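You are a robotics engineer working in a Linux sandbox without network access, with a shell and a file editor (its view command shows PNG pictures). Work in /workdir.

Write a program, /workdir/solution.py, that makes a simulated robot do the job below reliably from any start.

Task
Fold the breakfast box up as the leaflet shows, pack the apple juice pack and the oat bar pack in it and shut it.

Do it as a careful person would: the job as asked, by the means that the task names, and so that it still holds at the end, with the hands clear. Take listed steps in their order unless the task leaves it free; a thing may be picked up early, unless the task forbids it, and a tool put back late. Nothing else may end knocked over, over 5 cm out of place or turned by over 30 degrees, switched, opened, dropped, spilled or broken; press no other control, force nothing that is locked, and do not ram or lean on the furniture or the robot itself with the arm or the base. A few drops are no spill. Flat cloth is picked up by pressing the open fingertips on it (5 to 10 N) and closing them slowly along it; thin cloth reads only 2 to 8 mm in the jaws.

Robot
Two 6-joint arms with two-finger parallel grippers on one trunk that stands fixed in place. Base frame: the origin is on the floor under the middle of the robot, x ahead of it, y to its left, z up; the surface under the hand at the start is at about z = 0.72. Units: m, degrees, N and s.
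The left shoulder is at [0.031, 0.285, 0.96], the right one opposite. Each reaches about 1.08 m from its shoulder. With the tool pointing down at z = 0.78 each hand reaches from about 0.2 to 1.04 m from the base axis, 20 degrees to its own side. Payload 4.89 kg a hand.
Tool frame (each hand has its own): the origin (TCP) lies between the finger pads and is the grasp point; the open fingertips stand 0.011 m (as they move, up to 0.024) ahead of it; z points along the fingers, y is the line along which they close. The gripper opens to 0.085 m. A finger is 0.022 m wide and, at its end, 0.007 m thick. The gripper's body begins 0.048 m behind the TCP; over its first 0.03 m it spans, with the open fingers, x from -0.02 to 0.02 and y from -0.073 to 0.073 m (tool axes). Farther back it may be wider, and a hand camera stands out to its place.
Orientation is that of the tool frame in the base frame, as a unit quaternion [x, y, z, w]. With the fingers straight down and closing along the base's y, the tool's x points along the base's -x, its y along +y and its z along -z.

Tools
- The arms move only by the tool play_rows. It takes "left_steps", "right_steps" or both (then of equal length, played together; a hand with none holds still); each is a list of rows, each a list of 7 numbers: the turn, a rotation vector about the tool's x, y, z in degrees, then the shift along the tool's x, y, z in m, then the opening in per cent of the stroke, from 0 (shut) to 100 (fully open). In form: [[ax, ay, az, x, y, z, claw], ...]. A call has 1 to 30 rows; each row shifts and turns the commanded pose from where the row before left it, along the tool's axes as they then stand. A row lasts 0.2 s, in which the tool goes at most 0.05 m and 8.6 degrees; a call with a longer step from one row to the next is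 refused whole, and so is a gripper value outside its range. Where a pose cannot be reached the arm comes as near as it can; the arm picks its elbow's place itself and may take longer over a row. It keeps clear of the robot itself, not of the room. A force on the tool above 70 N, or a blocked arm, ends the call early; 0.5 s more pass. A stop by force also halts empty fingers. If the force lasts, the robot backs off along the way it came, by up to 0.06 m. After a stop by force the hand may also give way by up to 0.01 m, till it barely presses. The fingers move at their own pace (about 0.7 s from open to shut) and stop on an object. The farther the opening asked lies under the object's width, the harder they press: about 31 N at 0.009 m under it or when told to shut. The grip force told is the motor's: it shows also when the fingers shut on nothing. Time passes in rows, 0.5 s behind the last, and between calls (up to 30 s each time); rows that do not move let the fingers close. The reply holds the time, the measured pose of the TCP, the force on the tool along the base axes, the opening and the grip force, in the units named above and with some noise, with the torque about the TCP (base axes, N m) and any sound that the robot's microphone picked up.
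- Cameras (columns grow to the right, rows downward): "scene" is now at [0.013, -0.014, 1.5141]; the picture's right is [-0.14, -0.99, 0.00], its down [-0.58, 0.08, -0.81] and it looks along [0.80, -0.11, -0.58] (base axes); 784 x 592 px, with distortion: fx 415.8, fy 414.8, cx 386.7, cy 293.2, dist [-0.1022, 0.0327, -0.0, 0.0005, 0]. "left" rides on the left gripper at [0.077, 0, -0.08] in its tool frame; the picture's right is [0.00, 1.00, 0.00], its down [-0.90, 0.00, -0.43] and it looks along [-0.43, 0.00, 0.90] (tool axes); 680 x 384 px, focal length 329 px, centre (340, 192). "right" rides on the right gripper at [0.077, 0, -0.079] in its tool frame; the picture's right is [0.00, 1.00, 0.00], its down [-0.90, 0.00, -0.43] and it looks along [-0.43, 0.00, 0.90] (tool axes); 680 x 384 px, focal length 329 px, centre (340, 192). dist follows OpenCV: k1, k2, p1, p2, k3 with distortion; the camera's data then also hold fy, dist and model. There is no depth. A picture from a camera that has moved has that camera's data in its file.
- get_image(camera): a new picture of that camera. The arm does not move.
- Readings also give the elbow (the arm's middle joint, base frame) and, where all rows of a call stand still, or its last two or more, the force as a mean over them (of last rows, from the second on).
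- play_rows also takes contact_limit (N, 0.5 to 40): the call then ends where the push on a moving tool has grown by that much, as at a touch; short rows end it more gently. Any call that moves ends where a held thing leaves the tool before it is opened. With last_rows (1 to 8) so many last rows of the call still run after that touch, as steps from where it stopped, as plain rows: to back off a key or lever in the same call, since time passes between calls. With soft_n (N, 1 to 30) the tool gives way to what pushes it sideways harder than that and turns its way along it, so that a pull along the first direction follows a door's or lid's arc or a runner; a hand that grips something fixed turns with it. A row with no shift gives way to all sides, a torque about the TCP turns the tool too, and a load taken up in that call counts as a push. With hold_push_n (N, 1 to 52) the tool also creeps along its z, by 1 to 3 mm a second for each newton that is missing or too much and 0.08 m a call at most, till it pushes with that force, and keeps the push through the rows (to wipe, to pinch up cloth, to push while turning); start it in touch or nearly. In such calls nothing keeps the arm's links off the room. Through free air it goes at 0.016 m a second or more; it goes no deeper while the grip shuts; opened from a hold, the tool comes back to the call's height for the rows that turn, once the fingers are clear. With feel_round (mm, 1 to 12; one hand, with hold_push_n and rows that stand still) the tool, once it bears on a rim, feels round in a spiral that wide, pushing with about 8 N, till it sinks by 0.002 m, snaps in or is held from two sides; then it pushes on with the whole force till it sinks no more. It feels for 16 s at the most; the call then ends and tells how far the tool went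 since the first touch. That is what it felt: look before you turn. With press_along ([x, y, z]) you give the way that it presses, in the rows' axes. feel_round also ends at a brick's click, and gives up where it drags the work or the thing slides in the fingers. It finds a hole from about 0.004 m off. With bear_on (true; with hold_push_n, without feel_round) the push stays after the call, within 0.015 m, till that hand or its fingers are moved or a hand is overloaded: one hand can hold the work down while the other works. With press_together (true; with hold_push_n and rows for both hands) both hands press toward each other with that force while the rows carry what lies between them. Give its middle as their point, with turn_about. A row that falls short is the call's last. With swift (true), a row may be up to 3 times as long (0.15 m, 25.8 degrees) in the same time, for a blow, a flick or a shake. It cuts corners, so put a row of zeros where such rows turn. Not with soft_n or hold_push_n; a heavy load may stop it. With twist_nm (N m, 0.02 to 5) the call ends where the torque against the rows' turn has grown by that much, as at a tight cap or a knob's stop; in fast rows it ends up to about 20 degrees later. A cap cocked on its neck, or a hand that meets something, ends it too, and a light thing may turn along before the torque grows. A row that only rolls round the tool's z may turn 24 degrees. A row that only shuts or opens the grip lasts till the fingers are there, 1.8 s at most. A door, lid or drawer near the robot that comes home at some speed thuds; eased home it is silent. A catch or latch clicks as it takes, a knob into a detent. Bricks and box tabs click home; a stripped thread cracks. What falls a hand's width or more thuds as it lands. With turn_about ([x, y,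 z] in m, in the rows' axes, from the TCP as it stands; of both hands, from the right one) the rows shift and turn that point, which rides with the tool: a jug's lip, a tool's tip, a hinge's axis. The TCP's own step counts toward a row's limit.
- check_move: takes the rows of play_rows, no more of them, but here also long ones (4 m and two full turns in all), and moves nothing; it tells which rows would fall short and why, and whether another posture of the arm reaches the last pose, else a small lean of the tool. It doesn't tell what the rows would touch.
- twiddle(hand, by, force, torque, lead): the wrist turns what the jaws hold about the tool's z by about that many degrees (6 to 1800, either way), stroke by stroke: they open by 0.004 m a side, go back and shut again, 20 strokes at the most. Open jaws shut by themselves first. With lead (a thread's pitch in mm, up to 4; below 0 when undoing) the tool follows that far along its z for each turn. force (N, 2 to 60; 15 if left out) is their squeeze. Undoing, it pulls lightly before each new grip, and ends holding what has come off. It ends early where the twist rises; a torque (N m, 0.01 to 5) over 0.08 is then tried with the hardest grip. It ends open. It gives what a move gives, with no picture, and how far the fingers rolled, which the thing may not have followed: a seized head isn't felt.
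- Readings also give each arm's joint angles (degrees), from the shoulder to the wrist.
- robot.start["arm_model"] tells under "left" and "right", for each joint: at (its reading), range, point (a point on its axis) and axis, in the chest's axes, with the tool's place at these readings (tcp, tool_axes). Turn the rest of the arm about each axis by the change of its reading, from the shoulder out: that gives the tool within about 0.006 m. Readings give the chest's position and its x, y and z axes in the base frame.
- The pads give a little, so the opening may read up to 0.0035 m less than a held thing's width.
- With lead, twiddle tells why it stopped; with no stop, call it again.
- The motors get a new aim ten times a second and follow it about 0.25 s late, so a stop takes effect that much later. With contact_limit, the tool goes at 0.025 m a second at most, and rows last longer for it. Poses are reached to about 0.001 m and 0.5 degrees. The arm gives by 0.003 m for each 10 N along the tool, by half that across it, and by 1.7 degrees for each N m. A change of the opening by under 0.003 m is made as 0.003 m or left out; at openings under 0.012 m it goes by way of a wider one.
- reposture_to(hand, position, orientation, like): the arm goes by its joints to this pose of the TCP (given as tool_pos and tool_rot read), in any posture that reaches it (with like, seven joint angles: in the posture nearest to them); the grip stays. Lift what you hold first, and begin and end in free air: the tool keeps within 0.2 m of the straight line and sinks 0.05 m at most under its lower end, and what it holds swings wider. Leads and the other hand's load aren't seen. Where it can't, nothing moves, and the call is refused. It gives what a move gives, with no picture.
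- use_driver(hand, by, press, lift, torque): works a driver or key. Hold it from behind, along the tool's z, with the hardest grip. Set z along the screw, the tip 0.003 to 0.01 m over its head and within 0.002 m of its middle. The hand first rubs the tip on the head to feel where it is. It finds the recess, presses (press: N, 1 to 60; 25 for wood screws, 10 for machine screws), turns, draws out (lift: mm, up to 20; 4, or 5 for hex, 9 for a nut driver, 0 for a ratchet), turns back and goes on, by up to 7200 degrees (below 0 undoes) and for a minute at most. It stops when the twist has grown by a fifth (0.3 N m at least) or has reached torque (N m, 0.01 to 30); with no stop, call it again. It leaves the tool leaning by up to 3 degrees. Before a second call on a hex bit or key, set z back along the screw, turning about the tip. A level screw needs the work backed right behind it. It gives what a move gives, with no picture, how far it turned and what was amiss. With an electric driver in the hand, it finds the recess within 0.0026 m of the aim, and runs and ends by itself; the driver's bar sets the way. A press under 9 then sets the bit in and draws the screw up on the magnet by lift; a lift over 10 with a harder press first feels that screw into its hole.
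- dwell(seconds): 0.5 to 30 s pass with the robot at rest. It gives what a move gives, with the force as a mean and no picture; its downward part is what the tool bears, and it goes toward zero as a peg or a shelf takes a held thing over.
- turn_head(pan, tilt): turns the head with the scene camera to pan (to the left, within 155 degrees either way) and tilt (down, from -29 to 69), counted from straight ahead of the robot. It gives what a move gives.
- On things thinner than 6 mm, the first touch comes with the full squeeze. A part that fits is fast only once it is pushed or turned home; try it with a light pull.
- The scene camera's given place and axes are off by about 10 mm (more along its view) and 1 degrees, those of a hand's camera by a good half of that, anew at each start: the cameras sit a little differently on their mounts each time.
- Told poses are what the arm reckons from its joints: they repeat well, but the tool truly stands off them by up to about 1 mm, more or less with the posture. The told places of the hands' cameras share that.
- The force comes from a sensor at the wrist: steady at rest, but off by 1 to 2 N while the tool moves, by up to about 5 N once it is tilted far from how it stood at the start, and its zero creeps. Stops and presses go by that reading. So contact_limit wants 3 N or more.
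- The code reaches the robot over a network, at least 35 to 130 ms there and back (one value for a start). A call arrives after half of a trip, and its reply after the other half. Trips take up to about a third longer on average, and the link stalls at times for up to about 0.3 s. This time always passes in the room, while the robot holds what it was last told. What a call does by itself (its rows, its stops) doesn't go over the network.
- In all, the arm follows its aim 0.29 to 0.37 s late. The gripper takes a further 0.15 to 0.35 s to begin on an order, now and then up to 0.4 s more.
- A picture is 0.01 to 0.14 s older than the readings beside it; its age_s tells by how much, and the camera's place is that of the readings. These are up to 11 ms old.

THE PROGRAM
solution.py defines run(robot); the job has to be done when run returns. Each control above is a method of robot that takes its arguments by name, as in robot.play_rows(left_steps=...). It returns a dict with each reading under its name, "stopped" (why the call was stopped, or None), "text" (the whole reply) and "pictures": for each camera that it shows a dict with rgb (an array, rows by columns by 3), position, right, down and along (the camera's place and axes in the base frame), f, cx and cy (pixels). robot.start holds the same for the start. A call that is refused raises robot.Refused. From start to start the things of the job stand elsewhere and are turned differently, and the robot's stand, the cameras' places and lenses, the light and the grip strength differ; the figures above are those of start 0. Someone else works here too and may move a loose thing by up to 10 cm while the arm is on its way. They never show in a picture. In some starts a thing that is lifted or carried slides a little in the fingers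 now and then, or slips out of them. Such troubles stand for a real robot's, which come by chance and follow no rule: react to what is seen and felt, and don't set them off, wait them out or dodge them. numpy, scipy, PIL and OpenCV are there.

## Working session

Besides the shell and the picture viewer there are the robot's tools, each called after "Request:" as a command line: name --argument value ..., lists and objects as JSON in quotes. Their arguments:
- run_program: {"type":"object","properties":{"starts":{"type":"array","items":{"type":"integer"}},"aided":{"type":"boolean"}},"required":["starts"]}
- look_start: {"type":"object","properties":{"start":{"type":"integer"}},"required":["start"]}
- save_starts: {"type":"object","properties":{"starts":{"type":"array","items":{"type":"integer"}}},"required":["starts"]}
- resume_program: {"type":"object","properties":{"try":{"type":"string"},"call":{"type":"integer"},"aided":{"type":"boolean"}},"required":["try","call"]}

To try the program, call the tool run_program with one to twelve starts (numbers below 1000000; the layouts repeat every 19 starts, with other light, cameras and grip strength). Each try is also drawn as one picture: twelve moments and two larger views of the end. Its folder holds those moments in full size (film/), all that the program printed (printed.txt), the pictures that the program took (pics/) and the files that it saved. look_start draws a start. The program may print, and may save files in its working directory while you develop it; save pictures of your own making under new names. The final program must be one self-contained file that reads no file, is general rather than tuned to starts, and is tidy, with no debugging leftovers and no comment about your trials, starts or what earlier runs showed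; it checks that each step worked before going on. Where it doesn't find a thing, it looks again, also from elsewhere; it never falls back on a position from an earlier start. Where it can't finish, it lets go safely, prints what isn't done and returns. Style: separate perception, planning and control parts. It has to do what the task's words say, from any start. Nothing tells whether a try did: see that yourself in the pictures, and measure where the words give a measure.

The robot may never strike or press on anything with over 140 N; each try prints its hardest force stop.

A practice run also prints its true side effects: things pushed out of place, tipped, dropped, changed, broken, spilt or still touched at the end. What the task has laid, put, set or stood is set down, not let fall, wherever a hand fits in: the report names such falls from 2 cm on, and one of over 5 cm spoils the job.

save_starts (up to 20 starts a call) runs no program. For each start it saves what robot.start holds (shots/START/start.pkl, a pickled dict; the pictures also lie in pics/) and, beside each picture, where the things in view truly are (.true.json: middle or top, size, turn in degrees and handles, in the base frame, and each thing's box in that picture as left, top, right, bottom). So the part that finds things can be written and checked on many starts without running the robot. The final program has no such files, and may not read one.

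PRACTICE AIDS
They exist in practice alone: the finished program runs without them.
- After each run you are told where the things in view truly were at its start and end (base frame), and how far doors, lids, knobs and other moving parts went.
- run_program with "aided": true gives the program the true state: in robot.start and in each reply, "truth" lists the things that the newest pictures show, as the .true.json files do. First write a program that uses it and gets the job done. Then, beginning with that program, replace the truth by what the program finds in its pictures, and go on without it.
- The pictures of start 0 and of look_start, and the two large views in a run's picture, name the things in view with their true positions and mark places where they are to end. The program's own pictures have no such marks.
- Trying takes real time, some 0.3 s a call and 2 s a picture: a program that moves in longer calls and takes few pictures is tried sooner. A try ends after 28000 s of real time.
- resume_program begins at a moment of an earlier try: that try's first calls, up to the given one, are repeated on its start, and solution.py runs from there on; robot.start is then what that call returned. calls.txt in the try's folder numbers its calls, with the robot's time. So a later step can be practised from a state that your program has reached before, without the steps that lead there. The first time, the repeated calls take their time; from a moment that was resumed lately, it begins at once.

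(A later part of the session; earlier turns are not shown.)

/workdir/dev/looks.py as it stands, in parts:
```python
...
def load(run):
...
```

Request:
run_program --starts '[304,305,306,307,308,309]' --aided true

```text
start 304: the program ran to its end; ended at 645 s after 432 calls; force stops 0; side effects: none; picture: runs/072_start304/film.png
truly, at the start (base frame, m): breakfast box middle [0.676, -0.177, 0.721], turned -78.0 degrees; apple juice pack middle [0.702, 0.247, 0.736], turned -157.0 degrees; breakfast box inside top [0.68, -0.176, 0.723], turned -78.0 degrees; oat bar pack middle [0.939, -0.37, 0.729], turned -48.0 degrees; breakfast box right front ear middle [0.609, -0.309, 0.721], turned to -0.0 degrees (shut 90.0, open 0.0); breakfast box right wall top middle [0.709, -0.339, 0.721], turned to 0.0 degrees (shut 90.0, open 0.0); breakfast box right outer wall middle [0.701, -0.302, 0.721], turned to -0.0 degrees (shut 90.0, open 0.0); breakfast box right inner wall middle [0.716, -0.376, 0.721], turned to 0.0 degrees (shut 90.0, open 0.0); breakfast box front wall middle [0.584, -0.195, 0.721], turned to 0.0 degrees (shut 90.0, open 0.0); breakfast box left inner wall middle [0.635, 0.022, 0.721], turned to 0.0 degrees (shut 90.0, open 0.0); hopper lid middle [0.585, 0.35, 0.733], turned -80.0 degrees; breakfast box right back ear middle [0.789, -0.272, 0.721], turned to 0.0 degrees (shut 90.0, open 0.0); green hopper middle [0.69, 0.365, 0.767], turned -83.0 degrees; breakfast box left wall top middle [0.643, -0.014, 0.721], turned to 0.0 degrees (shut 90.0, open 0.0); breakfast box back wall middle [0.768, -0.158, 0.721], turned to -0.0 degrees (shut 90.0, open 0.0); breakfast box left outer wall middle [0.65, -0.051, 0.721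], turned to -0.0 degrees (shut 90.0, open 0.0)
truly, at the end (base frame, m): paddle wheel middle [0.581, 0.453, 0.738], turned 8.0 degrees; hopper lid middle [0.585, 0.35, 0.733], turned -80.0 degrees; green hopper middle [0.69, 0.365, 0.767], turned -83.0 degrees; chute middle [0.68, 0.47, 0.762], turned -85.0 degrees; breakfast box right wall top middle [0.577, -0.093, 0.79], turned to 93.6 degrees (shut 90.0, open 0.0); breakfast box left wall top middle [0.577, 0.087, 0.79], turned to 93.5 degrees (shut 90.0, open 0.0); breakfast box right outer wall middle [0.577, -0.097, 0.756], turned to 89.6 degrees (shut 90.0, open 0.0); breakfast box left outer wall middle [0.577, 0.091, 0.756], turned to 89.6 degrees (shut 90.0, open 0.0); breakfast box right inner wall middle [0.577, -0.089, 0.756], turned to 85.8 degrees (shut 90.0, open 0.0); breakfast box right lid wing middle [0.578, -0.085, 0.762], turned to 90.5 degrees (shut 90.0, open 0.0); breakfast box left lid wing middle [0.578, 0.079, 0.762], turned to 89.8 degrees (shut 90.0, open 0.0); breakfast box left inner wall middle [0.577, 0.083, 0.756], turned to 85.9 degrees (shut 90.0, open 0.0); breakfast box lid middle [0.578, -0.003, 0.788], turned to 91.2 degrees (shut 90.0, open 0.0); breakfast box front wall middle [0.518, -0.003, 0.756], turned to 89.3 degrees (shut 90.0, open 0.0)
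truly, parts that move: breakfast box right front ear turns from 90 (shut) to 0 (open) degrees: -0 at the start, -69.8 to 154.7 on the way, 89.5 at the end; breakfast box right wall top turns from 90 (shut) to 0 (open) degrees: 0 at the start, 0 to 99.2 on the way, 93.6 at the end; breakfast box right outer wall turns from 90 (shut) to 0 (open) degrees: -0 at the start, -0 to 90.4 on the way, 89.6 at the end; breakfast box right inner wall turns from 90 (shut) to 0 (open) degrees: 0 at the start, 0 to 100.2 on the way, 85.8 at the end; breakfast box front wall turns from 90 (shut) to 0 (open) degrees: 0 at the start, 0 to 158.6 on the way, 89.3 at the end; breakfast box left inner wall turns from 90 (shut) to 0 (open) degrees: 0 at the start, 0 to 110 on the way, 85.9 at the end; breakfast box right back ear turns from 90 (shut) to 0 (open) degrees: 0 at the start, -64.7 to 146.4 on the way, 89.5 at the end; breakfast box left wall top turns from 90 (shut) to 0 (open) degrees: 0 at the start, 0 to 99.1 on the way, 93.5 at the end
The box is folded, packed and shut.

start 305: the program ran to its end; ended at 699 s after 469 calls; force stops 1, the hardest at 70 N; side effects: none; picture: runs/072_start305/film.png
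truly, at the start (base frame, m): breakfast box middle [0.774, -0.029, 0.721], turned 152.0 degrees; apple juice pack middle [0.794, 0.243, 0.736], turned 140.0 degrees; breakfast box inside top [0.772, -0.033, 0.723], turned 152.0 degrees; oat bar pack middle [0.883, -0.341, 0.729], turned 172.0 degrees; green hopper middle [0.74, 0.415, 0.767], turned -83.0 degrees; hopper lid middle [0.635, 0.4, 0.733], turned -80.0 degrees; breakfast box right front ear middle [0.715, 0.107, 0.721], turned to -0.0 degrees (shut 90.0, open 0.0); breakfast box right inner wall middle [0.595, 0.067, 0.721], turned to 0.0 degrees (shut 90.0, open 0.0); breakfast box tuck flap middle [0.645, -0.271, 0.721], turned to -0.0 degrees (shut 90.0, open 0.0); breakfast box right wall top middle [0.628, 0.049, 0.721], turned to 0.0 degrees (shut 90.0, open 0.0); breakfast box right outer wall middle [0.661, 0.031, 0.721], turned to -0.0 degrees (shut 90.0, open 0.0); breakfast box left lid wing middle [0.781, -0.244, 0.721], turned to 0.0 degrees (shut 90.0, open 0.0); breakfast box lid middle [0.687, -0.193, 0.721], turned to -0.0 degrees (shut 90.0, open 0.0); paddle wheel middle [0.631, 0.503, 0.738], turned 8.0 degrees; chute middle [0.73, 0.52, 0.762], turned -85.0 degrees; breakfast box front wall middle [0.818, 0.053, 0.721], turned to 0.0 degrees (shut 90.0, open 0.0)
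truly, at the end (base frame, m): hopper lid middle [0.635, 0.4, 0.733], turned -80.0 degrees; paddle wheel middle [0.631, 0.503, 0.738], turned 8.0 degrees; green hopper middle [0.74, 0.415, 0.767], turned -83.0 degrees; chute middle [0.73, 0.52, 0.762], turned -85.0 degrees; breakfast box right wall top middle [0.632, -0.096, 0.79], turned to 93.5 degrees (shut 90.0, open 0.0); breakfast box left wall top middle [0.632, 0.084, 0.79], turned to 93.5 degrees (shut 90.0, open 0.0); breakfast box right outer wall middle [0.632, -0.1, 0.756], turned to 89.6 degrees (shut 90.0, open 0.0); breakfast box right lid wing middle [0.633, -0.088, 0.762], turned to 89.8 degrees (shut 90.0, open 0.0); breakfast box right inner wall middle [0.632, -0.093, 0.756], turned to 85.9 degrees (shut 90.0, open 0.0); breakfast box left outer wall middle [0.632, 0.087, 0.756], turned to 89.6 degrees (shut 90.0, open 0.0); breakfast box left inner wall middle [0.632, 0.08, 0.756], turned to 85.9 degrees (shut 90.0, open 0.0); breakfast box left lid wing middle [0.633, 0.075, 0.762], turned to 91.4 degrees (shut 90.0, open 0.0)
truly, parts that move: breakfast box right front ear turns from 90 (shut) to 0 (open) degrees: -0 at the start, -71 to 153.4 on the way, 89.5 at the end; breakfast box right inner wall turns from 90 (shut) to 0 (open) degrees: 0 at the start, 0 to 109.1 on the way, 85.9 at the end; breakfast box tuck flap turns from 90 (shut) to 0 (open) degrees: -0 at the start, -0.4 to 104.9 on the way, 88.4 at the end; breakfast box right wall top turns from 90 (shut) to 0 (open) degrees: 0 at the start, 0 to 98.5 on the way, 93.5 at the end; breakfast box right outer wall turns from 90 (shut) to 0 (open) degrees: -0 at the start, -0 to 90.3 on the way, 89.6 at the end; breakfast box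 left lid wing turns from 90 (shut) to 0 (open) degrees: 0 at the start, 0 to 156.2 on the way, 91.4 at the end; breakfast box lid turns from 90 (shut) to 0 (open) degrees: -0 at the start, -64.6 to 91.2 on the way, 91.2 at the end; breakfast box front wall turns from 90 (shut) to 0 (open) degrees: 0 at the start, 0 to 159 on the way, 89.3 at the end
Once more packing the apple juice: stopped in row 1 (left hand): the force on the tool passed its limit at 70 N (the readings are from after the stop); the commanded pose is now the measured one.
The box is folded, packed and shut.

start 306: the program ran to its end; ended at 602 s after 383 calls; force stops 0; side effects: none; picture: runs/072_start306/film.png
truly, at the start (base frame, m): breakfast box middle [0.569, 0.065, 0.721], turned -102.0 degrees; apple juice pack middle [0.725, 0.303, 0.736], turned 83.0 degrees; breakfast box inside top [0.572, 0.064, 0.723], turned -102.0 degrees; oat bar pack middle [0.853, -0.128, 0.729], turned 166.0 degrees; breakfast box right inner wall middle [0.525, -0.134, 0.721], turned to 0.0 degrees (shut 90.0, open 0.0); breakfast box right back ear middle [0.633, -0.069, 0.721], turned to 0.0 degrees (shut 90.0, open 0.0); breakfast box right lid wing middle [0.727, -0.081, 0.721], turned to 0.0 degrees (shut 90.0, open 0.0); breakfast box right wall top middle [0.533, -0.097, 0.721], turned to 0.0 degrees (shut 90.0, open 0.0); breakfast box left inner wall middle [0.612, 0.263, 0.721], turned to 0.0 degrees (shut 90.0, open 0.0); breakfast box left wall top middle [0.604, 0.227, 0.721], turned to 0.0 degrees (shut 90.0, open 0.0); breakfast box right outer wall middle [0.541, -0.06, 0.721], turned to -0.0 degrees (shut 90.0, open 0.0); breakfast box left front ear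 middle [0.504, 0.198, 0.721], turned to -0.0 degrees (shut 90.0, open 0.0); breakfast box left outer wall middle [0.596, 0.19, 0.721], turned to -0.0 degrees (shut 90.0, open 0.0); green hopper middle [0.64, 0.515, 0.767], turned -83.0 degrees; hopper lid middle [0.535, 0.5, 0.733], turned -80.0 degrees; breakfast box left back ear middle [0.684, 0.158, 0.721], turned to 0.0 degrees (shut 90.0, open 0.0)
truly, at the end (base frame, m): hopper lid middle [0.535, 0.5, 0.733], turned -80.0 degrees; green hopper middle [0.64, 0.515, 0.767], turned -83.0 degrees; paddle wheel middle [0.531, 0.603, 0.738], turned 8.0 degrees; breakfast box right wall top middle [0.55, -0.094, 0.79], turned to 93.5 degrees (shut 90.0, open 0.0); breakfast box left wall top middle [0.552, 0.087, 0.79], turned to 94.2 degrees (shut 90.0, open 0.0); chute middle [0.63, 0.62, 0.762], turned -85.0 degrees; breakfast box right outer wall middle [0.55, -0.097, 0.756], turned to 89.6 degrees (shut 90.0, open 0.0); breakfast box right lid wing middle [0.551, -0.085, 0.763], turned to 90.3 degrees (shut 90.0, open 0.0); breakfast box left outer wall middle [0.552, 0.09, 0.756], turned to 89.6 degrees (shut 90.0, open 0.0); breakfast box right inner wall middle [0.55, -0.09, 0.756], turned to 85.9 degrees (shut 90.0, open 0.0); breakfast box left lid wing middle [0.553, 0.078, 0.763], turned to 90.8 degrees (shut 90.0, open 0.0); breakfast box left inner wall middle [0.552, 0.083, 0.756], turned to 85.2 degrees (shut 90.0, open 0.0); breakfast box lid middle [0.551, -0.004, 0.789], turned to 90.6 degrees (shut 90.0, open 0.0); breakfast box front wall middle [0.492, -0.003, 0.756], turned to 89.2 degrees (shut 90.0, open 0.0)
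truly, parts that move: breakfast box right inner wall turns from 90 (shut) to 0 (open) degrees: 0 at the start, 0 to 109.1 on the way, 85.9 at the end; breakfast box right back ear turns from 90 (shut) to 0 (open) degrees: 0 at the start, -64.9 to 145.7 on the way, 89.5 at the end; breakfast box right lid wing turns from 90 (shut) to 0 (open) degrees: 0 at the start, 0 to 156.8 on the way, 90.3 at the end; breakfast box right wall top turns from 90 (shut) to 0 (open) degrees: 0 at the start, 0 to 99.1 on the way, 93.5 at the end; breakfast box left inner wall turns from 90 (shut) to 0 (open) degrees: 0 at the start, 0 to 103.8 on the way, 85.2 at the end; breakfast box left wall top turns from 90 (shut) to 0 (open) degrees: 0 at the start, 0 to 99.4 on the way, 94.2 at the end; breakfast box right outer wall turns from 90 (shut) to 0 (open) degrees: -0 at the start, -0 to 90.3 on the way, 89.6 at the end; breakfast box left front ear turns from 90 (shut) to 0 (open) degrees: -0 at the start, -70.7 to 152.7 on the way, 89.5 at the end
The box is folded, packed and shut.

start 307: the program ran to its end; ended at 643 s after 438 calls; force stops 0; side effects: none; picture: runs/072_start307/film.png
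truly, at the start (base frame, m): breakfast box middle [0.626, 0.136, 0.721], turned -88.0 degrees; apple juice pack middle [0.742, 0.36, 0.736], turned 171.0 degrees; breakfast box inside top [0.63, 0.136, 0.723], turned -88.0 degrees; oat bar pack middle [0.782, -0.174, 0.729], turned -166.0 degrees; breakfast box left inner wall middle [0.62, 0.339, 0.721], turned to 0.0 degrees (shut 90.0, open 0.0); breakfast box left wall top middle [0.621, 0.302, 0.721], turned to 0.0 degrees (shut 90.0, open 0.0); breakfast box left front ear middle [0.531, 0.249, 0.721], turned to -0.0 degrees (shut 90.0, open 0.0); breakfast box left outer wall middle [0.623, 0.264, 0.721], turned to -0.0 degrees (shut 90.0, open 0.0); hopper lid middle [0.585, 0.55, 0.733], turned -80.0 degrees; green hopper middle [0.69, 0.565, 0.767], turned -83.0 degrees; breakfast box right inner wall middle [0.633, -0.067, 0.721], turned to 0.0 degrees (shut 90.0, open 0.0); breakfast box right wall top middle [0.632, -0.03, 0.721], turned to 0.0 degrees (shut 90.0, open 0.0); breakfast box right front ear middle [0.538, 0.017, 0.721], turned to -0.0 degrees (shut 90.0, open 0.0); breakfast box left back ear middle [0.715, 0.255, 0.721], turned to 0.0 degrees (shut 90.0, open 0.0); breakfast box right outer wall middle [0.63, 0.008, 0.721], turned to -0.0 degrees (shut 90.0, open 0.0); paddle wheel middle [0.581, 0.653, 0.738], turned 8.0 degrees
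truly, at the end (base frame, m): hopper lid middle [0.585, 0.55, 0.733], turned -80.0 degrees; breakfast box right wall top middle [0.58, -0.095, 0.79], turned to 93.3 degrees (shut 90.0, open 0.0); green hopper middle [0.69, 0.565, 0.767], turned -83.0 degrees; breakfast box left wall top middle [0.584, 0.085, 0.79], turned to 93.5 degrees (shut 90.0, open 0.0); breakfast box right outer wall middle [0.58, -0.098, 0.756], turned to 89.6 degrees (shut 90.0, open 0.0); breakfast box right inner wall middle [0.58, -0.091, 0.756], turned to 86.1 degrees (shut 90.0, open 0.0); breakfast box right lid wing middle [0.581, -0.087, 0.762], turned to 90.5 degrees (shut 90.0, open 0.0); breakfast box left outer wall middle [0.584, 0.089, 0.756], turned to 89.6 degrees (shut 90.0, open 0.0); paddle wheel middle [0.581, 0.653, 0.738], turned 8.0 degrees; breakfast box left inner wall middle [0.584, 0.082, 0.756], turned to 85.9 degrees (shut 90.0, open 0.0); breakfast box left lid wing middle [0.585, 0.077, 0.762], turned to 91.4 degrees (shut 90.0, open 0.0); chute middle [0.68, 0.67, 0.762], turned -85.0 degrees; breakfast box lid middle [0.582, -0.005, 0.788], turned to 91.2 degrees (shut 90.0, open 0.0); breakfast box front wall middle [0.522, -0.004, 0.756], turned to 89.3 degrees (shut 90.0, open 0.0)
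truly, parts that move: breakfast box left inner wall turns from 90 (shut) to 0 (open) degrees: 0 at the start, 0 to 109.1 on the way, 85.9 at the end; breakfast box left wall top turns from 90 (shut) to 0 (open) degrees: 0 at the start, 0 to 99.4 on the way, 93.5 at the end; breakfast box left front ear turns from 90 (shut) to 0 (open) degrees: -0 at the start, -68.8 to 153.3 on the way, 89.5 at the end; breakfast box left outer wall turns from 90 (shut) to 0 (open) degrees: -0 at the start, -0 to 90.4 on the way, 89.6 at the end; breakfast box right inner wall turns from 90 (shut) to 0 (open) degrees: 0 at the start, 0 to 109.6 on the way, 86.1 at the end; breakfast box right wall top turns from 90 (shut) to 0 (open) degrees: 0 at the start, 0 to 99.3 on the way, 93.3 at the end; breakfast box right front ear turns from 90 (shut) to 0 (open) degrees: -0 at the start, -68.8 to 155.8 on the way, 89.5 at the end; breakfast box left back ear turns from 90 (shut) to 0 (open) degrees: 0 at the start, -71.4 to 149.8 on the way, 89.5 at the end
Once more packing the oat bar: the oat bar pack is not seen in the box.
The box is folded, packed and shut.

start 308: the program ran to its end; ended at 694 s after 480 calls; force stops 0; side effects: none; picture: runs/072_start308/film.png
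truly, at the start (base frame, m): breakfast box middle [0.636, 0.121, 0.721], turned -58.0 degrees; apple juice pack middle [0.729, 0.4, 0.736], turned -26.0 degrees; breakfast box inside top [0.639, 0.123, 0.723], turned -58.0 degrees; oat bar pack middle [0.648, -0.206, 0.729], turned -173.0 degrees; breakfast box left back ear middle [0.653, 0.268, 0.721], turned to 0.0 degrees (shut 90.0, open 0.0); breakfast box left lid wing middle [0.737, 0.31, 0.721], turned to 0.0 degrees (shut 90.0, open 0.0); breakfast box left wall top middle [0.549, 0.262, 0.721], turned to 0.0 degrees (shut 90.0, open 0.0); breakfast box left inner wall middle [0.529, 0.294, 0.721], turned to 0.0 degrees (shut 90.0, open 0.0); breakfast box left outer wall middle [0.569, 0.23, 0.721], turned to -0.0 degrees (shut 90.0, open 0.0); breakfast box back wall middle [0.716, 0.17, 0.721], turned to -0.0 degrees (shut 90.0, open 0.0); breakfast box lid middle [0.794, 0.218, 0.721], turned to -0.0 degrees (shut 90.0, open 0.0); green hopper middle [0.69, 0.565, 0.767], turned -83.0 degrees; breakfast box left front ear middle [0.496, 0.172, 0.721], turned to -0.0 degrees (shut 90.0, open 0.0); hopper lid middle [0.585, 0.55, 0.733], turned -80.0 degrees; breakfast box tuck flap middle [0.869, 0.264, 0.721], turned to -0.0 degrees (shut 90.0, open 0.0); breakfast box right front ear middle [0.618, -0.026, 0.721], turned to -0.0 degrees (shut 90.0, open 0.0)
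truly, at the end (base frame, m): hopper lid middle [0.585, 0.55, 0.733], turned -80.0 degrees; green hopper middle [0.69, 0.565, 0.767], turned -83.0 degrees; breakfast box right wall top middle [0.582, -0.091, 0.79], turned to 93.8 degrees (shut 90.0, open 0.0); breakfast box left wall top middle [0.584, 0.089, 0.79], turned to 90.9 degrees (shut 90.0, open 0.0); breakfast box right outer wall middle [0.582, -0.094, 0.756], turned to 89.6 degrees (shut 90.0, open 0.0); breakfast box left outer wall middle [0.584, 0.093, 0.756], turned to 89.6 degrees (shut 90.0, open 0.0); breakfast box right lid wing middle [0.583, -0.083, 0.762], turned to 89.1 degrees (shut 90.0, open 0.0); breakfast box right inner wall middle [0.582, -0.087, 0.756], turned to 85.6 degrees (shut 90.0, open 0.0); paddle wheel middle [0.581, 0.653, 0.738], turned 8.0 degrees; breakfast box left inner wall middle [0.584, 0.086, 0.756], turned to 88.5 degrees (shut 90.0, open 0.0); breakfast box left lid wing middle [0.585, 0.08, 0.762], turned to 92.0 degrees (shut 90.0, open 0.0); chute middle [0.68, 0.67, 0.762], turned -85.0 degrees; breakfast box lid middle [0.583, -0.001, 0.788], turned to 91.2 degrees (shut 90.0, open 0.0); breakfast box front wall middle [0.523, 0.0, 0.756], turned to 89.3 degrees (shut 90.0, open 0.0)
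truly, parts that move: breakfast box left back ear turns from 90 (shut) to 0 (open) degrees: 0 at the start, -70.3 to 151.4 on the way, 89.5 at the end; breakfast box left lid wing turns from 90 (shut) to 0 (open) degrees: 0 at the start, 0 to 157.4 on the way, 92 at the end; breakfast box left wall top turns from 90 (shut) to 0 (open) degrees: 0 at the start, 0 to 92 on the way, 90.9 at the end; breakfast box left inner wall turns from 90 (shut) to 0 (open) degrees: 0 at the start, 0 to 111.6 on the way, 88.5 at the end; breakfast box left outer wall turns from 90 (shut) to 0 (open) degrees: -0 at the start, -0 to 90.4 on the way, 89.6 at the end; breakfast box back wall turns from 90 (shut) to 0 (open) degrees: -0 at the start, -0.9 to 158.8 on the way, 91.1 at the end; breakfast box lid turns from 90 (shut) to 0 (open) degrees: -0 at the start, -65.7 to 91.2 on the way, 91.2 at the end; breakfast box left front ear turns from 90 (shut) to 0 (open) degrees: -0 at the start, -68.6 to 152.3 on the way, 89.5 at the end
The box is folded, packed and shut.

start 309: the program ran to its end; ended at 607 s after 421 calls; force stops 0; side effects: none; picture: runs/072_start309/film.png
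truly, at the start (base frame, m): breakfast box middle [0.687, -0.039, 0.721], turned -89.0 degrees; apple juice pack middle [0.734, 0.388, 0.736], turned -99.0 degrees; breakfast box inside top [0.691, -0.039, 0.723], turned -89.0 degrees; oat bar pack middle [0.843, -0.302, 0.729], turned -100.0 degrees; breakfast box right inner wall middle [0.69, -0.242, 0.721], turned to 0.0 degrees (shut 90.0, open 0.0); breakfast box right wall top middle [0.69, -0.205, 0.721], turned to 0.0 degrees (shut 90.0, open 0.0); breakfast box right outer wall middle [0.689, -0.167, 0.721], turned to -0.0 degrees (shut 90.0, open 0.0); breakfast box right back ear middle [0.781, -0.153, 0.721], turned to 0.0 degrees (shut 90.0, open 0.0); breakfast box right front ear middle [0.597, -0.157, 0.721], turned to -0.0 degrees (shut 90.0, open 0.0); breakfast box left inner wall middle [0.683, 0.164, 0.721], turned to 0.0 degrees (shut 90.0, open 0.0); breakfast box right lid wing middle [0.874, -0.143, 0.721], turned to 0.0 degrees (shut 90.0, open 0.0); green hopper middle [0.69, 0.515, 0.767], turned -83.0 degrees; breakfast box left wall top middle [0.683, 0.127, 0.721], turned to 0.0 degrees (shut 90.0, open 0.0); breakfast box back wall middle [0.78, -0.037, 0.721], turned to -0.0 degrees (shut 90.0, open 0.0); breakfast box front wall middle [0.593, -0.041, 0.721], turned to 0.0 degrees (shut 90.0, open 0.0); breakfast box left outer wall middle [0.684, 0.089, 0.721], turned to -0.0 degrees (shut 90.0, open 0.0)
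truly, at the end (base frame, m): hopper lid middle [0.585, 0.5, 0.733], turned -80.0 degrees; green hopper middle [0.69, 0.515, 0.767], turned -83.0 degrees; paddle wheel middle [0.581, 0.603, 0.738], turned 8.0 degrees; breakfast box right wall top middle [0.577, -0.094, 0.79], turned to 92.9 degrees (shut 90.0, open 0.0); breakfast box left wall top middle [0.578, 0.087, 0.79], turned to 92.0 degrees (shut 90.0, open 0.0); breakfast box right outer wall middle [0.577, -0.097, 0.756], turned to 89.6 degrees (shut 90.0, open 0.0); breakfast box right inner wall middle [0.577, -0.09, 0.756], turned to 86.5 degrees (shut 90.0, open 0.0); breakfast box right lid wing middle [0.578, -0.085, 0.762], turned to 90.4 degrees (shut 90.0, open 0.0); breakfast box left outer wall middle [0.579, 0.09, 0.756], turned to 89.6 degrees (shut 90.0, open 0.0); chute middle [0.68, 0.62, 0.762], turned -85.0 degrees; breakfast box left lid wing middle [0.58, 0.079, 0.762], turned to 89.2 degrees (shut 90.0, open 0.0); breakfast box left inner wall middle [0.578, 0.083, 0.756], turned to 87.4 degrees (shut 90.0, open 0.0); breakfast box lid middle [0.578, -0.004, 0.788], turned to 91.3 degrees (shut 90.0, open 0.0); breakfast box front wall middle [0.518, -0.003, 0.756], turned to 89.3 degrees (shut 90.0, open 0.0)
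truly, parts that move: breakfast box right inner wall turns from 90 (shut) to 0 (open) degrees: 0 at the start, 0 to 108.8 on the way, 86.5 at the end; breakfast box right wall top turns from 90 (shut) to 0 (open) degrees: 0 at the start, 0 to 99 on the way, 92.9 at the end; breakfast box right outer wall turns from 90 (shut) to 0 (open) degrees: -0 at the start, -0 to 90.4 on the way, 89.6 at the end; breakfast box right back ear turns from 90 (shut) to 0 (open) degrees: 0 at the start, -65.5 to 147.3 on the way, 89.5 at the end; breakfast box right front ear turns from 90 (shut) to 0 (open) degrees: -0 at the start, -70.2 to 157.3 on the way, 89.5 at the end; breakfast box left inner wall turns from 90 (shut) to 0 (open) degrees: 0 at the start, 0 to 99.8 on the way, 87.4 at the end; breakfast box right lid wing turns from 90 (shut) to 0 (open) degrees: 0 at the start, 0 to 154.6 on the way, 90.4 at the end; breakfast box left wall top turns from 90 (shut) to 0 (open) degrees: 0 at the start, 0 to 99.4 on the way, 92 at the end
The box is folded, packed and shut.
```

```bash
cd /workdir/runs && grep -n "pack_juice\|put_in_box\|pick_up\|straddle\|withdraw\|set_down\|pack_bar\|find_pack\|sees_held\|still_carr" 072_start305/log.txt | tail -75 | cut -c1-230
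```

```text
238:   458.5 squeeze:1781<pick_up:1746 r n=4 e=[0. 0. 0.] F=[0.0, 0.2, 0.6] w=39.2 g=0.1  
239:   460.0 squeeze:1780<pick_up:1746 r n=4 e=[0. 0. 0.] F=[-0.2, 0.4, 0.7] w=43.2 g=0.0  
240:   462.0 squeeze:1781<pick_up:1746 r n=4 e=[0. 0. 0.] F=[-0.1, 0.2, 1.0] w=39.2 g=0.1  
241:   463.5 squeeze:1780<pick_up:1746 r n=4 e=[0. 0. 0.] F=[-0.4, 0.7, 0.8] w=42.4 g=0.1  
242:   465.0 squeeze:1781<pick_up:1746 r n=4 e=[0. 0. 0.] F=[-0.2, 0.9, 0.8] w=38.4 g=0.6  
243:   466.5 squeeze:1780<pick_up:1746 r n=4 e=[0. 0. 0.] F=[-0.4, 0.5, 0.7] w=42.4 g=0.0  
244:   468.2 squeeze:1781<pick_up:1746 r n=4 e=[0. 0. 0.] F=[-0.3, 0.2, 0.8] w=38.4 g=0.0  
245:   469.8 squeeze:1780<pick_up:1746 r n=4 e=[0. 0. 0.] F=[-0.4, 0.5, 0.8] w=41.2 g=0.1  
246:   471.3 squeeze:1781<pick_up:1746 r n=4 e=[0.  0.  0.1] F=[-0.3, 0.3, 1.0] w=37.6 g=1.4  
247:   472.8 squeeze:1780<pick_up:1746 r n=4 e=[0. 0. 0.] F=[-0.3, 0.7, 0.6] w=41.6 g=0.1  
248:   474.5 squeeze:1781<pick_up:1746 r n=4 e=[0. 0. 0.] F=[-0.2, 0.5, 0.9] w=37.6 g=1.3  
249:474 #50 memorise put_in_box None
250:   478.1 pick_up:1749<put_in_box:1815 r n=2 e=[-0.  -0.1 -0.4] F=[-0.8, 0.6, -0.1] w=37.6 g=1.5  
251:   479.2 pick_up:1750<put_in_box:1815 r n=2 e=[ 0.6 -0.3 -0.6] F=[-0.4, 0.5, -0.5] w=37.6 g=1.6  
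252:479 #51 sees_held pick_up True
253:479 #52 locate put_in_box 0.6294 -0.0007 -90.6 err 0.4 -0.7 0.4 l=-38/-33
254:   485.7 reach:1499<put_in_box:1818 r n=24 e=[ 1.3  0.9 -0.9] F=[-0.5, 0.5, 0.0] w=37.6 g=1.4  
256:486 #54 sees_held still_carries True
257:   487.6 put_in_box:1820<pack_bar:1836 r n=1 e=[-0.  -0.1 -0.1] F=[-0.3, 0.2, -0.2] w=37.6 g=1.6  
258:   488.7 set_down:1791<put_in_box:1821 r n=2 e=[-0.  -0.1 -0.5] F=[-0.8, 0.5, 0.3] w=37.6 g=1.4  
259:   490.6 set_down:1792<put_in_box:1821 r n=6 e=[ 0.1 -0.2  1.1] F=[-0.6, 0.3, 0.4] w=37.6 g=1.6  
260:   492.5 set_down:1793<put_in_box:1821 r n=4 e=[0. 0. 0.] F=[-0.4, 0.2, 1.0] w=43.2 g=0.0  
261:   493.8 set_down:1795<put_in_box:1821 r n=3 e=[ 0.  -0.3 -0.3] F=[-0.9, 0.5, 0.2] w=43.2 g=0.0  
262:   495.3 put_in_box:1822<pack_bar:1836 r n=4 e=[ 0.1 -0.1  0.8] F=[0.1, 0.5, 0.2] w=43.2 g=0.2  
263:495 #55 find_pack put_in_box oat ['right'] 0.6326 -0.0001 90.0 roll 0 err 0.6 0.9 1.0
264:   499.2 pack_bar:1837<attempt:1441 r n=14 e=[-0.3  0.2 -1. ] F=[-0.9, 0.0, 1.1] w=0.0 g=20.3  
265:   503.3 pack_bar:1838<attempt:1441 r n=17 e=[-0.7  0.4  0.1] F=[-1.0, 0.0, 0.8] w=0.0 g=20.2  
266:   504.2 pack_bar:1839<attempt:1441 r n=1 e=[ 0.4 -0.2  0. ] F=[-0.4, -0.2, 0.6] w=0.0 g=20.2  
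267:   505.3 pack_bar:1840<attempt:1441 r n=2 e=[-0.3  0.3  0.6] F=[-1.0, -0.3, 0.2] w=0.0 g=20.5  
268:   506.4 pack_bar:1841<attempt:1441 r n=2 e=[-0.9 -0.4 -0.7] F=[-0.1, 0.1, 0.2] w=0.0 g=20.3  
269:506 #56 find_pack pack_bar oat ['right'] 0.6727 -0.0023 88.8 roll 0 err 4.7 -0.3 -0.2
270:   510.7 park:1507<pack_bar:1843 l n=16 e=[ 0.9 -0.4  0.5] F=[0.3, 0.2, 0.0] w=85.2 g=0.1 r n=16 e=[-1.3  0.2 -1.1] F=[-0.6, 0.2, 0.3] w=85.2 g=0.0  
271:511 #57 find_pack pack_juice app ['scene'] 0.7918 0.2395 319.8 roll 0 err -2.2 -3.5 -0.2
272:   513.6 straddle:1767<pick_up:1745 l n=9 e=[-1.3 -1.9 -0.8] F=[-0.1, 0.4, 0.0] w=73.2 g=0.1  
273:514 #58 find_pack pick_up app ['left'] 0.7924 0.2399 319.8 roll 0 err -1.6 -3.1 -0.2
274:   515.4 straddle:1767<pick_up:1745 l n=3 e=[ 0.1  0.8 -0.6] F=[0.6, 0.6, -0.5] w=73.2 g=0.1  
275:515 #59 find_pack pick_up app ['left'] 0.7924 0.2397 319.8 roll 0 err -1.6 -3.3 -0.2
276:   517.5 straddle:1767<pick_up:1745 l n=1 e=[-0.   0.1 -0.1] F=[0.3, 0.3, -0.3] w=73.2 g=0.0  
277:518 #60 find_pack pick_up app ['left'] 0.7924 0.2398 319.8 roll 0 err -1.6 -3.2 -0.2
278:   519.7 straddle:1767<pick_up:1745 l n=6 e=[-0.8  0.4  0.4] F=[0.8, 0.3, 0.0] w=73.2 g=0.0  
279:520 #61 find_pack pick_up app ['left'] 0.7917 0.2404 319.8 roll 0 err -2.3 -2.6 -0.2
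280:   522.2 squeeze:1780<pick_up:1746 l n=4 e=[ 0.1  0.  -0.2] F=[0.6, 0.4, 0.4] w=53.2 g=0.1  
281:   524.1 squeeze:1781<pick_up:1746 l n=4 e=[0.1 0.  0.1] F=[0.8, 0.3, 0.2] w=48.4 g=0.4  
282:   525.6 squeeze:1780<pick_up:1746 l n=4 e=[0. 0. 0.] F=[0.2, -0.1, 0.2] w=52.4 g=0.1  
283:   527.4 squeeze:1781<pick_up:1746 l n=4 e=[0. 0. 0.] F=[0.2, 0.0, 0.0] w=48.4 g=0.1  
284:   528.9 squeeze:1780<pick_up:1746 l n=4 e=[0. 0. 0.] F=[0.2, -0.3, 0.3] w=51.6 g=0.1  
285:   530.4 squeeze:1781<pick_up:1746 l n=4 e=[0.  0.1 0. ] F=[0.4, 0.2, 0.0] w=47.6 g=0.2  
286:   531.9 squeeze:1780<pick_up:1746 l n=4 e=[0. 0. 0.] F=[0.3, -0.1, 0.0] w=51.6 g=0.1  
287:   533.9 squeeze:1781<pick_up:1746 l n=4 e=[0. 0. 0.] F=[0.2, -0.2, 0.3] w=47.6 g=0.1  
288:   535.4 squeeze:1780<pick_up:1746 l n=4 e=[0. 0. 0.] F=[0.1, 0.0, 0.1] w=50.4 g=0.1  
289:   536.9 squeeze:1781<pick_up:1746 l n=4 e=[0. 0. 0.] F=[0.4, 0.2, 0.3] w=46.8 g=0.9  
290:   538.4 squeeze:1780<pick_up:1746 l n=4 e=[0.  0.  0.1] F=[0.1, -0.1, 0.0] w=50.0 g=0.1  
291:   540.0 squeeze:1781<pick_up:1746 l n=4 e=[0. 0. 0.] F=[0.4, -0.1, 0.1] w=46.8 g=1.9  
292:   543.7 squeeze:1780<pick_up:1746 l n=4 e=[0. 0. 0.] F=[0.1, -0.1, 0.1] w=49.6 g=0.0  
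293:   545.3 squeeze:1781<pick_up:1746 l n=4 e=[0. 0. 0.] F=[0.2, -0.3, 0.1] w=46.8 g=2.6  
294:545 #62 memorise put_in_box None
295:   549.2 pick_up:1749<put_in_box:1815 l n=2 e=[ 0.2 -0.1 -0.7] F=[-0.2, -0.2, -2.1] w=46.8 g=2.1  
296:   550.3 pick_up:1750<put_in_box:1815 l n=2 e=[0.3 0.2 0.1] F=[-0.1, -0.3, -2.3] w=46.8 g=2.8  
297:550 #63 sees_held pick_up True
298:550 #64 locate put_in_box 0.6383 -0.0011 -91.0 err 0.3 -1.1 0.0 l=-38/-33
299:   555.0 reach:1499<put_in_box:1818 l n=15 e=[-0.4 -1.  -0. ] F=[0.2, 0.5, -1.8] w=46.8 g=2.0  
301:555 #66 sees_held still_carries True
302:   557.8 put_in_box:1820<pack_juice:1848 l n=1 e=[ 0.   1.2 -0.6] F=[0.5, 0.0, -1.7] w=46.8 g=2.3  
303:   559.7 set_down:1791<put_in_box:1821 l n=2 e=[-0.3 -0.6  0.5] F=[0.6, 0.2, -1.7] w=46.8 g=2.0  
304:   561.4 set_down:1792<put_in_box:1821 l n=6 e=[-0.1 -0.6  5.6] F=[0.4, -0.1, -1.4] w=46.8 g=2.1  stopped in row 5 (left hand): the force on the tool changed by as much as was asked; the commanded pose now lies on the row's li
305:   562.5 set_down:1793<put_in_box:1821 l n=4 e=[0.5 0.  0.5] F=[0.7, 0.7, 1.2] w=49.6 g=0.1  stopped in row 1 (left hand): the force on the tool passed its limit at 70 N (the readings are from after the stop); the commanded po
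306:   563.7 withdraw:1468<attempt:1444 l n=3 e=[0.5 0.2 9. ] F=[0.9, 0.3, 0.0] w=52.8 g=0.0  stopped in row 3 (left hand): the force on the tool changed by as much as was asked; the commanded pose now lies on the row's line, as f
307:   564.6 relax:1343<withdraw:1472 l n=1 e=[-0.9  0.   0.4] F=[0.8, 0.4, 0.6] w=52.8 g=0.1  
308:   566.5 withdraw:1473<attempt:1444 l n=4 e=[0.1 0.  0.1] F=[1.5, 0.3, 0.1] w=64.4 g=0.1  
309:   568.5 withdraw:1474<attempt:1444 l n=6 e=[ 0.4 -0.1 -0.2] F=[0.4, -0.3, -0.5] w=64.8 g=0.0  
310:   569.4 relax:1343<withdraw:1472 r n=1 e=[0.8 0.1 0.1] F=[-0.5, 0.0, 0.5] w=85.2 g=0.0  
311:   570.9 withdraw:1473<attempt:1444 r n=4 e=[0.1 0.  0. ] F=[-0.7, 0.3, 0.5] w=85.2 g=0.0  
312:   572.8 withdraw:1474<attempt:1444 r n=6 e=[-0.6  0.3 -0.2] F=[-0.5, 0.3, 0.2] w=85.2 g=0.0  
313:   576.9 park:1507<withdraw:1475 l n=17 e=[-1.  -0.9 -0.1] F=[0.3, -0.5, -0.6] w=85.2 g=0.1 r n=17 e=[ 0.5  0.1 -0.6] F=[-0.5, 0.2, 0.5] w=85.2 g=0.0  
314:577 #67 find_pack pack_juice app ['scene'] 0.6148 -0.0053 90.0 roll 0 err -3.2 -2.3 0.0
```

```bash
cd /workdir/runs && grep -n "pack_juice\|put_in_box\|withdraw\|set_down\|pack_bar\|find_pack\|sees_held\|still_carr" 072_start307/log.txt | tail -50 | cut -c1-200
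```

```text
45:63 #15 find_pack put_aside oat ['scene'] 0.8083 -0.2008 11.4 roll 0 err -2.7 3.2 0.4
206:401 #39 find_pack pack_bar oat ['scene'] 0.8079 -0.2003 10.2 roll 0 err -3.1 3.7 -0.8
208:404 #40 find_pack pick_up oat ['right'] 0.8099 -0.2032 11.4 roll 0 err -1.1 0.8 0.4
210:406 #41 find_pack pick_up oat ['right'] 0.8094 -0.2028 10.2 roll 0 err -1.6 1.2 -0.8
212:407 #42 find_pack pick_up oat ['right'] 0.8088 -0.2027 9.0 roll 0 err -2.2 1.3 -2.0
214:409 #43 find_pack pick_up oat ['right'] 0.8100 -0.2019 10.2 roll 0 err -1.0 2.1 -0.8
227:428 #44 memorise put_in_box None
228:   432.2 pick_up:1749<put_in_box:1815 r n=2 e=[-0.3 -0.1  0.1] F=[-0.7, 0.0, -1.7] w=37.8 g=1.1  
229:   433.2 pick_up:1750<put_in_box:1815 r n=2 e=[ 0.6 -0.  -0.1] F=[-0.6, -0.2, -2.1] w=37.8 g=0.9  
230:433 #45 sees_held pick_up True
231:433 #46 locate put_in_box 0.5805 -0.0018 -90.7 err -0.5 0.2 0.3 l=-36/-32
232:   438.6 reach:1499<put_in_box:1818 r n=20 e=[-0.2 -0.  -0.7] F=[-0.3, -0.9, -1.3] w=37.8 g=1.3  
234:439 #48 sees_held still_carries True
235:   441.0 put_in_box:1820<pack_bar:1836 r n=1 e=[-0.5  0.9  0.8] F=[-0.2, -0.6, -1.5] w=37.8 g=1.0  
236:   442.1 set_down:1791<put_in_box:1821 r n=2 e=[ 0.3 -0.2  0.4] F=[-0.3, 0.1, -0.7] w=37.8 g=1.2  
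237:   443.9 set_down:1792<put_in_box:1821 r n=6 e=[-0.7  0.  -0.6] F=[-0.1, 0.1, -1.4] w=37.8 g=0.6  
238:   445.8 set_down:1793<put_in_box:1821 r n=4 e=[ 0.9 -0.3  0.1] F=[-0.6, -0.2, -0.6] w=43.5 g=0.1  
239:   447.1 set_down:1795<put_in_box:1821 r n=3 e=[-0.5  0.2  0.1] F=[-0.7, -0.3, -1.2] w=43.5 g=0.1  
240:   448.6 put_in_box:1822<pack_bar:1836 r n=4 e=[-0.3 -0.1  0.4] F=[0.0, 0.0, -1.2] w=43.5 g=0.0  
241:449 #49 find_pack put_in_box None
242:   449.8 relax:1343<withdraw:1472 l n=1 e=[ 0.8  0.  -0.2] F=[-0.1, -0.1, -0.2] w=85.1 g=0.0  
243:   451.2 withdraw:1473<attempt:1444 l n=4 e=[ 0.  -0.1  0. ] F=[-0.2, -0.1, -0.3] w=85.1 g=0.1  
244:   453.1 withdraw:1474<attempt:1444 l n=6 e=[-0.3 -0.3  0.4] F=[0.3, 0.0, -0.3] w=85.1 g=0.1  
245:   454.0 relax:1343<withdraw:1472 r n=1 e=[0. 0. 0.] F=[-0.2, -0.6, -1.4] w=43.5 g=0.1  
246:   455.9 withdraw:1473<attempt:1444 r n=4 e=[ 0.1 -0.1  0. ] F=[-0.5, -0.6, -1.4] w=55.7 g=0.1  
247:   457.8 withdraw:1474<attempt:1444 r n=6 e=[-0.5  0.2  0.1] F=[-0.2, -0.2, -0.7] w=55.7 g=0.0  
248:   461.6 park:1507<withdraw:1475 l n=15 e=[-0.5  0.6  0. ] F=[-0.2, 0.1, 0.2] w=85.1 g=0.0 r n=15 e=[-0.4  0.1  0.5] F=[-0.6, -0.3, -0.7] w=85.1 g=0.1  
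249:462 #50 find_pack pack_bar None
251:   465.4 search:1594<find_pack:1737 l n=4 e=[-0.9  0.4  0.7] F=[-0.2, -0.3, 0.0] w=85.1 g=0.1 r n=4 e=[-0.6 -0.5  0.5] F=[-1.0, -0.2, -0.9] w=85.1 g=0.0  
252:465 #51 find_pack find_pack oat ['left', 'right'] 0.5843 0.0099 88.8 roll 0 err 2.3 8.9 -0.2
254:468 #52 find_pack pack_juice app ['scene'] 0.7404 0.3582 -10.8 roll 0 err -1.6 -1.8 -1.8
256:470 #53 find_pack pick_up app ['left'] 0.7413 0.3584 349.8 roll 0 err -0.7 -1.6 -1.2
258:472 #54 find_pack pick_up app ['left'] 0.7410 0.3595 348.6 roll 0 err -1.0 -0.5 -2.4
260:473 #55 find_pack pick_up app ['left'] 0.7402 0.3602 347.4 roll 0 err -1.8 0.2 -3.6
262:475 #56 find_pack pick_up app ['left'] 0.7402 0.3602 347.4 roll 0 err -1.8 0.2 -3.6
279:504 #57 memorise put_in_box None
280:   507.0 pick_up:1749<put_in_box:1815 l n=2 e=[-0.3 -0.4  0.2] F=[-0.2, 0.0, -1.7] w=46.7 g=2.8  
281:   508.1 pick_up:1750<put_in_box:1815 l n=2 e=[-0.1  0.6 -0.7] F=[0.3, -0.1, -2.1] w=46.7 g=2.6  
282:508 #58 sees_held pick_up True
283:508 #59 locate put_in_box 0.5805 -0.0023 -90.8 err -0.5 -0.3 0.2 l=-34/-32
284:   513.6 reach:1499<put_in_box:1818 l n=20 e=[ 0.3 -0.7  0.1] F=[-0.2, 0.5, -2.1] w=46.7 g=1.7  
286:514 #61 sees_held still_carries True
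287:   515.2 put_in_box:1820<pack_juice:1848 l n=1 e=[-0.1  0.4  1. ] F=[0.1, 0.3, -1.5] w=46.7 g=2.8  
288:   516.3 set_down:1791<put_in_box:1821 l n=2 e=[ 0.8  0.  -0.2] F=[-0.4, 0.0, -1.6] w=46.7 g=2.2  
289:   518.2 set_down:1792<put_in_box:1821 l n=6 e=[-0.3  0.1 -0.1] F=[-0.5, 0.1, -1.5] w=46.7 g=2.4  
290:   519.9 set_down:1793<put_in_box:1821 l n=4 e=[ 0.2 -0.1  0.1] F=[0.5, 0.1, 0.0] w=52.5 g=0.0  
291:   521.1 set_down:1795<put_in_box:1821 l n=3 e=[-0.2  0.2  0. ] F=[-0.7, -0.1, -0.6] w=52.5 g=0.0  
292:   522.4 put_in_box:1822<pack_juice:1848 l n=3 e=[-0.1 -0.5  0.1] F=[0.0, 0.3, -0.5] w=52.5 g=0.0  
293:522 #62 find_pack put_in_box app ['left'] 0.5638 -0.0140 270.0 roll 0 err -1.2 -10.0 0.0
294:   527.6 park:1507<pack_juice:1849 l n=17 e=[ 1.8 -0.8 -0.5] F=[-0.4, -0.4, -0.1] w=85.1 g=0.1 r n=17 e=[ 0.1 -0.2  0.5] F=[-0.6, -0.3, -0.6] w=85.1 g=0.2  
```

```bash
cd /workdir && cat dev/looks.py | head -50; sed -n 304,306p runs/072_start305/log.txt; grep -n "56[0-4]\.\|55[5-9]\." runs/072_start305/calls.txt; ls runs/072_start305/film; sed -n 300p runs/072_start305/log.txt; python3 - <<'E'
import json
L=json.load(open('/workdir/runs/072_start305/looks.json'))
for i in (56,64,65,66,67):
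    l=L[i]; print(i,l['kind'],l['t'],{k:(v['centre'],v.get('yaw')) for k,v in l['truth'].items() if k in('breakfast box','apple juice pack','oat bar pack')}, l['hands']['left'])
E
```

```text
import json,glob,os,numpy as np,cv2
def load(run):
    r=f'/workdir/runs/{run}'
    L=json.load(open(r+'/looks.json'))
    fs=sorted(f for f in glob.glob(r+'/pics/*.png') if not os.path.basename(f).startswith('000'))
    k=0
    for l in L:
        l['files']={}
        for c in l['cams']:
            assert c in os.path.basename(fs[k]),(c,fs[k]); l['files'][c]=fs[k]; k+=1
    return L
def picture(f):
    p=json.load(open(f[:-4]+'.json')); p['rgb']=cv2.imread(f)[...,::-1].copy(); return p
def sheet(rows,name='/workdir/tmp/a.png'):
    cv2.imwrite(name,np.vstack([np.hstack(r) for r in rows])[...,::-1])
def thumb(rgb,cam,label='',size=(520,294),crop=(212,180,572,383)):
    im=rgb[crop[1]:crop[3],crop[0]:crop[2]] if cam=='scene' else rgb[::-1,::-1]
    im=cv2.resize(np.ascontiguousarray(im),size,interpolation=cv2.INTER_AREA if cam!='scene' else cv2.INTER_CUBIC)
    cv2.putText(im,label,(4,16),0,0.5,(255,255,0),1); return im
if __name__=='__main__':
    import sys
    L=load(sys.argv[1])
    T=[thumb(picture(L[i]['files'][c])['rgb'],c,f"{i} {c} {L[i]['caller'][1]}") for i in eval(sys.argv[2]) for c in ('left','scene','right') if c in L[i]['files']]
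    T+=[T[0]*0]*(-len(T)%3); sheet([T[i:i+3] for i in range(0,len(T),3)])
   561.4 set_down:1792<put_in_box:1821 l n=6 e=[-0.1 -0.6  5.6] F=[0.4, -0.1, -1.4] w=46.8 g=2.1  stopped in row 5 (left hand): the force on the tool changed by as much as was asked; the commanded pose now lies on the row's line, as far along as th
   562.5 set_down:1793<put_in_box:1821 l n=4 e=[0.5 0.  0.5] F=[0.7, 0.7, 1.2] w=49.6 g=0.1  stopped in row 1 (left hand): the force on the tool passed its limit at 70 N (the readings are from after the stop); the commanded pose is now the mea
   563.7 withdraw:1468<attempt:1444 l n=3 e=[0.5 0.2 9. ] F=[0.9, 0.3, 0.0] w=52.8 g=0.0  stopped in row 3 (left hand): the force on the tool changed by as much as was asked; the commanded pose now lies on the row's line, as far along as th
386:386 555.0 s play_rows
387:387 555.1 s get_image
388:388 555.3 s get_image
389:389 555.5 s get_image
390:390 555.9 s get_image
391:391 557.8 s play_rows
392:392 559.7 s play_rows
393:393 561.4 s play_rows
394:394 562.5 s play_rows
395:395 563.7 s play_rows
396:396 564.6 s play_rows
00_0s.png
01_51s.png
02_117s.png
03_200s.png
04_290s.png
05_356s.png
06_446s.png
07_551s.png
08_582s.png
09_608s.png
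10_661s.png
11_699s.png
555 #65 locate reach 0.6367 -0.0017 -89.9 err -1.3 -1.7 1.1 l=-34/-33
56 find_pack 506.4 {'breakfast box': ([0.638, 0.0, 0.721], -91.0), 'apple juice pack': ([0.794, 0.243, 0.736], 140.0), 'oat bar pack': ([0.668, -0.002, 0.732], -91.0)} [[0.4687, 0.3788, 0.9906], [-0.004, 1.0, 0.001, 0.001], 0.0852]
64 locate 550.3 {'breakfast box': ([0.638, 0.0, 0.721], -91.0), 'apple juice pack': ([0.792, 0.24, 0.776], 140.0), 'oat bar pack': ([0.668, -0.002, 0.732], -91.0)} [[0.7927, 0.24, 0.8], [0.344, 0.939, -0.002, -0.002], 0.0468]
65 locate 555.0 {'breakfast box': ([0.638, 0.0, 0.721], -91.0), 'apple juice pack': ([0.623, -0.001, 0.833], 89.0), 'oat bar pack': ([0.668, -0.002, 0.732], -91.0)} [[0.6204, -0.0018, 0.8572], [0.711, 0.701, 0.039, 0.037], 0.0468]
66 sees_held 555.0 {'breakfast box': ([0.638, 0.0, 0.721], -91.0), 'apple juice pack': ([0.623, -0.001, 0.833], 89.0), 'oat bar pack': ([0.668, -0.002, 0.732], -91.0)} [[0.6204, -0.0018, 0.8572], [0.711, 0.701, 0.039, 0.037], 0.0468]
67 find_pack 576.9 {'breakfast box': ([0.628, -0.002, 0.721], -90.0), 'apple juice pack': ([0.618, -0.003, 0.739], 90.0), 'oat bar pack': ([0.661, -0.004, 0.732], -90.0)} [[0.469, 0.3791, 0.9899], [-0.002, 1.0, -0.002, 0.0], 0.0852]
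```

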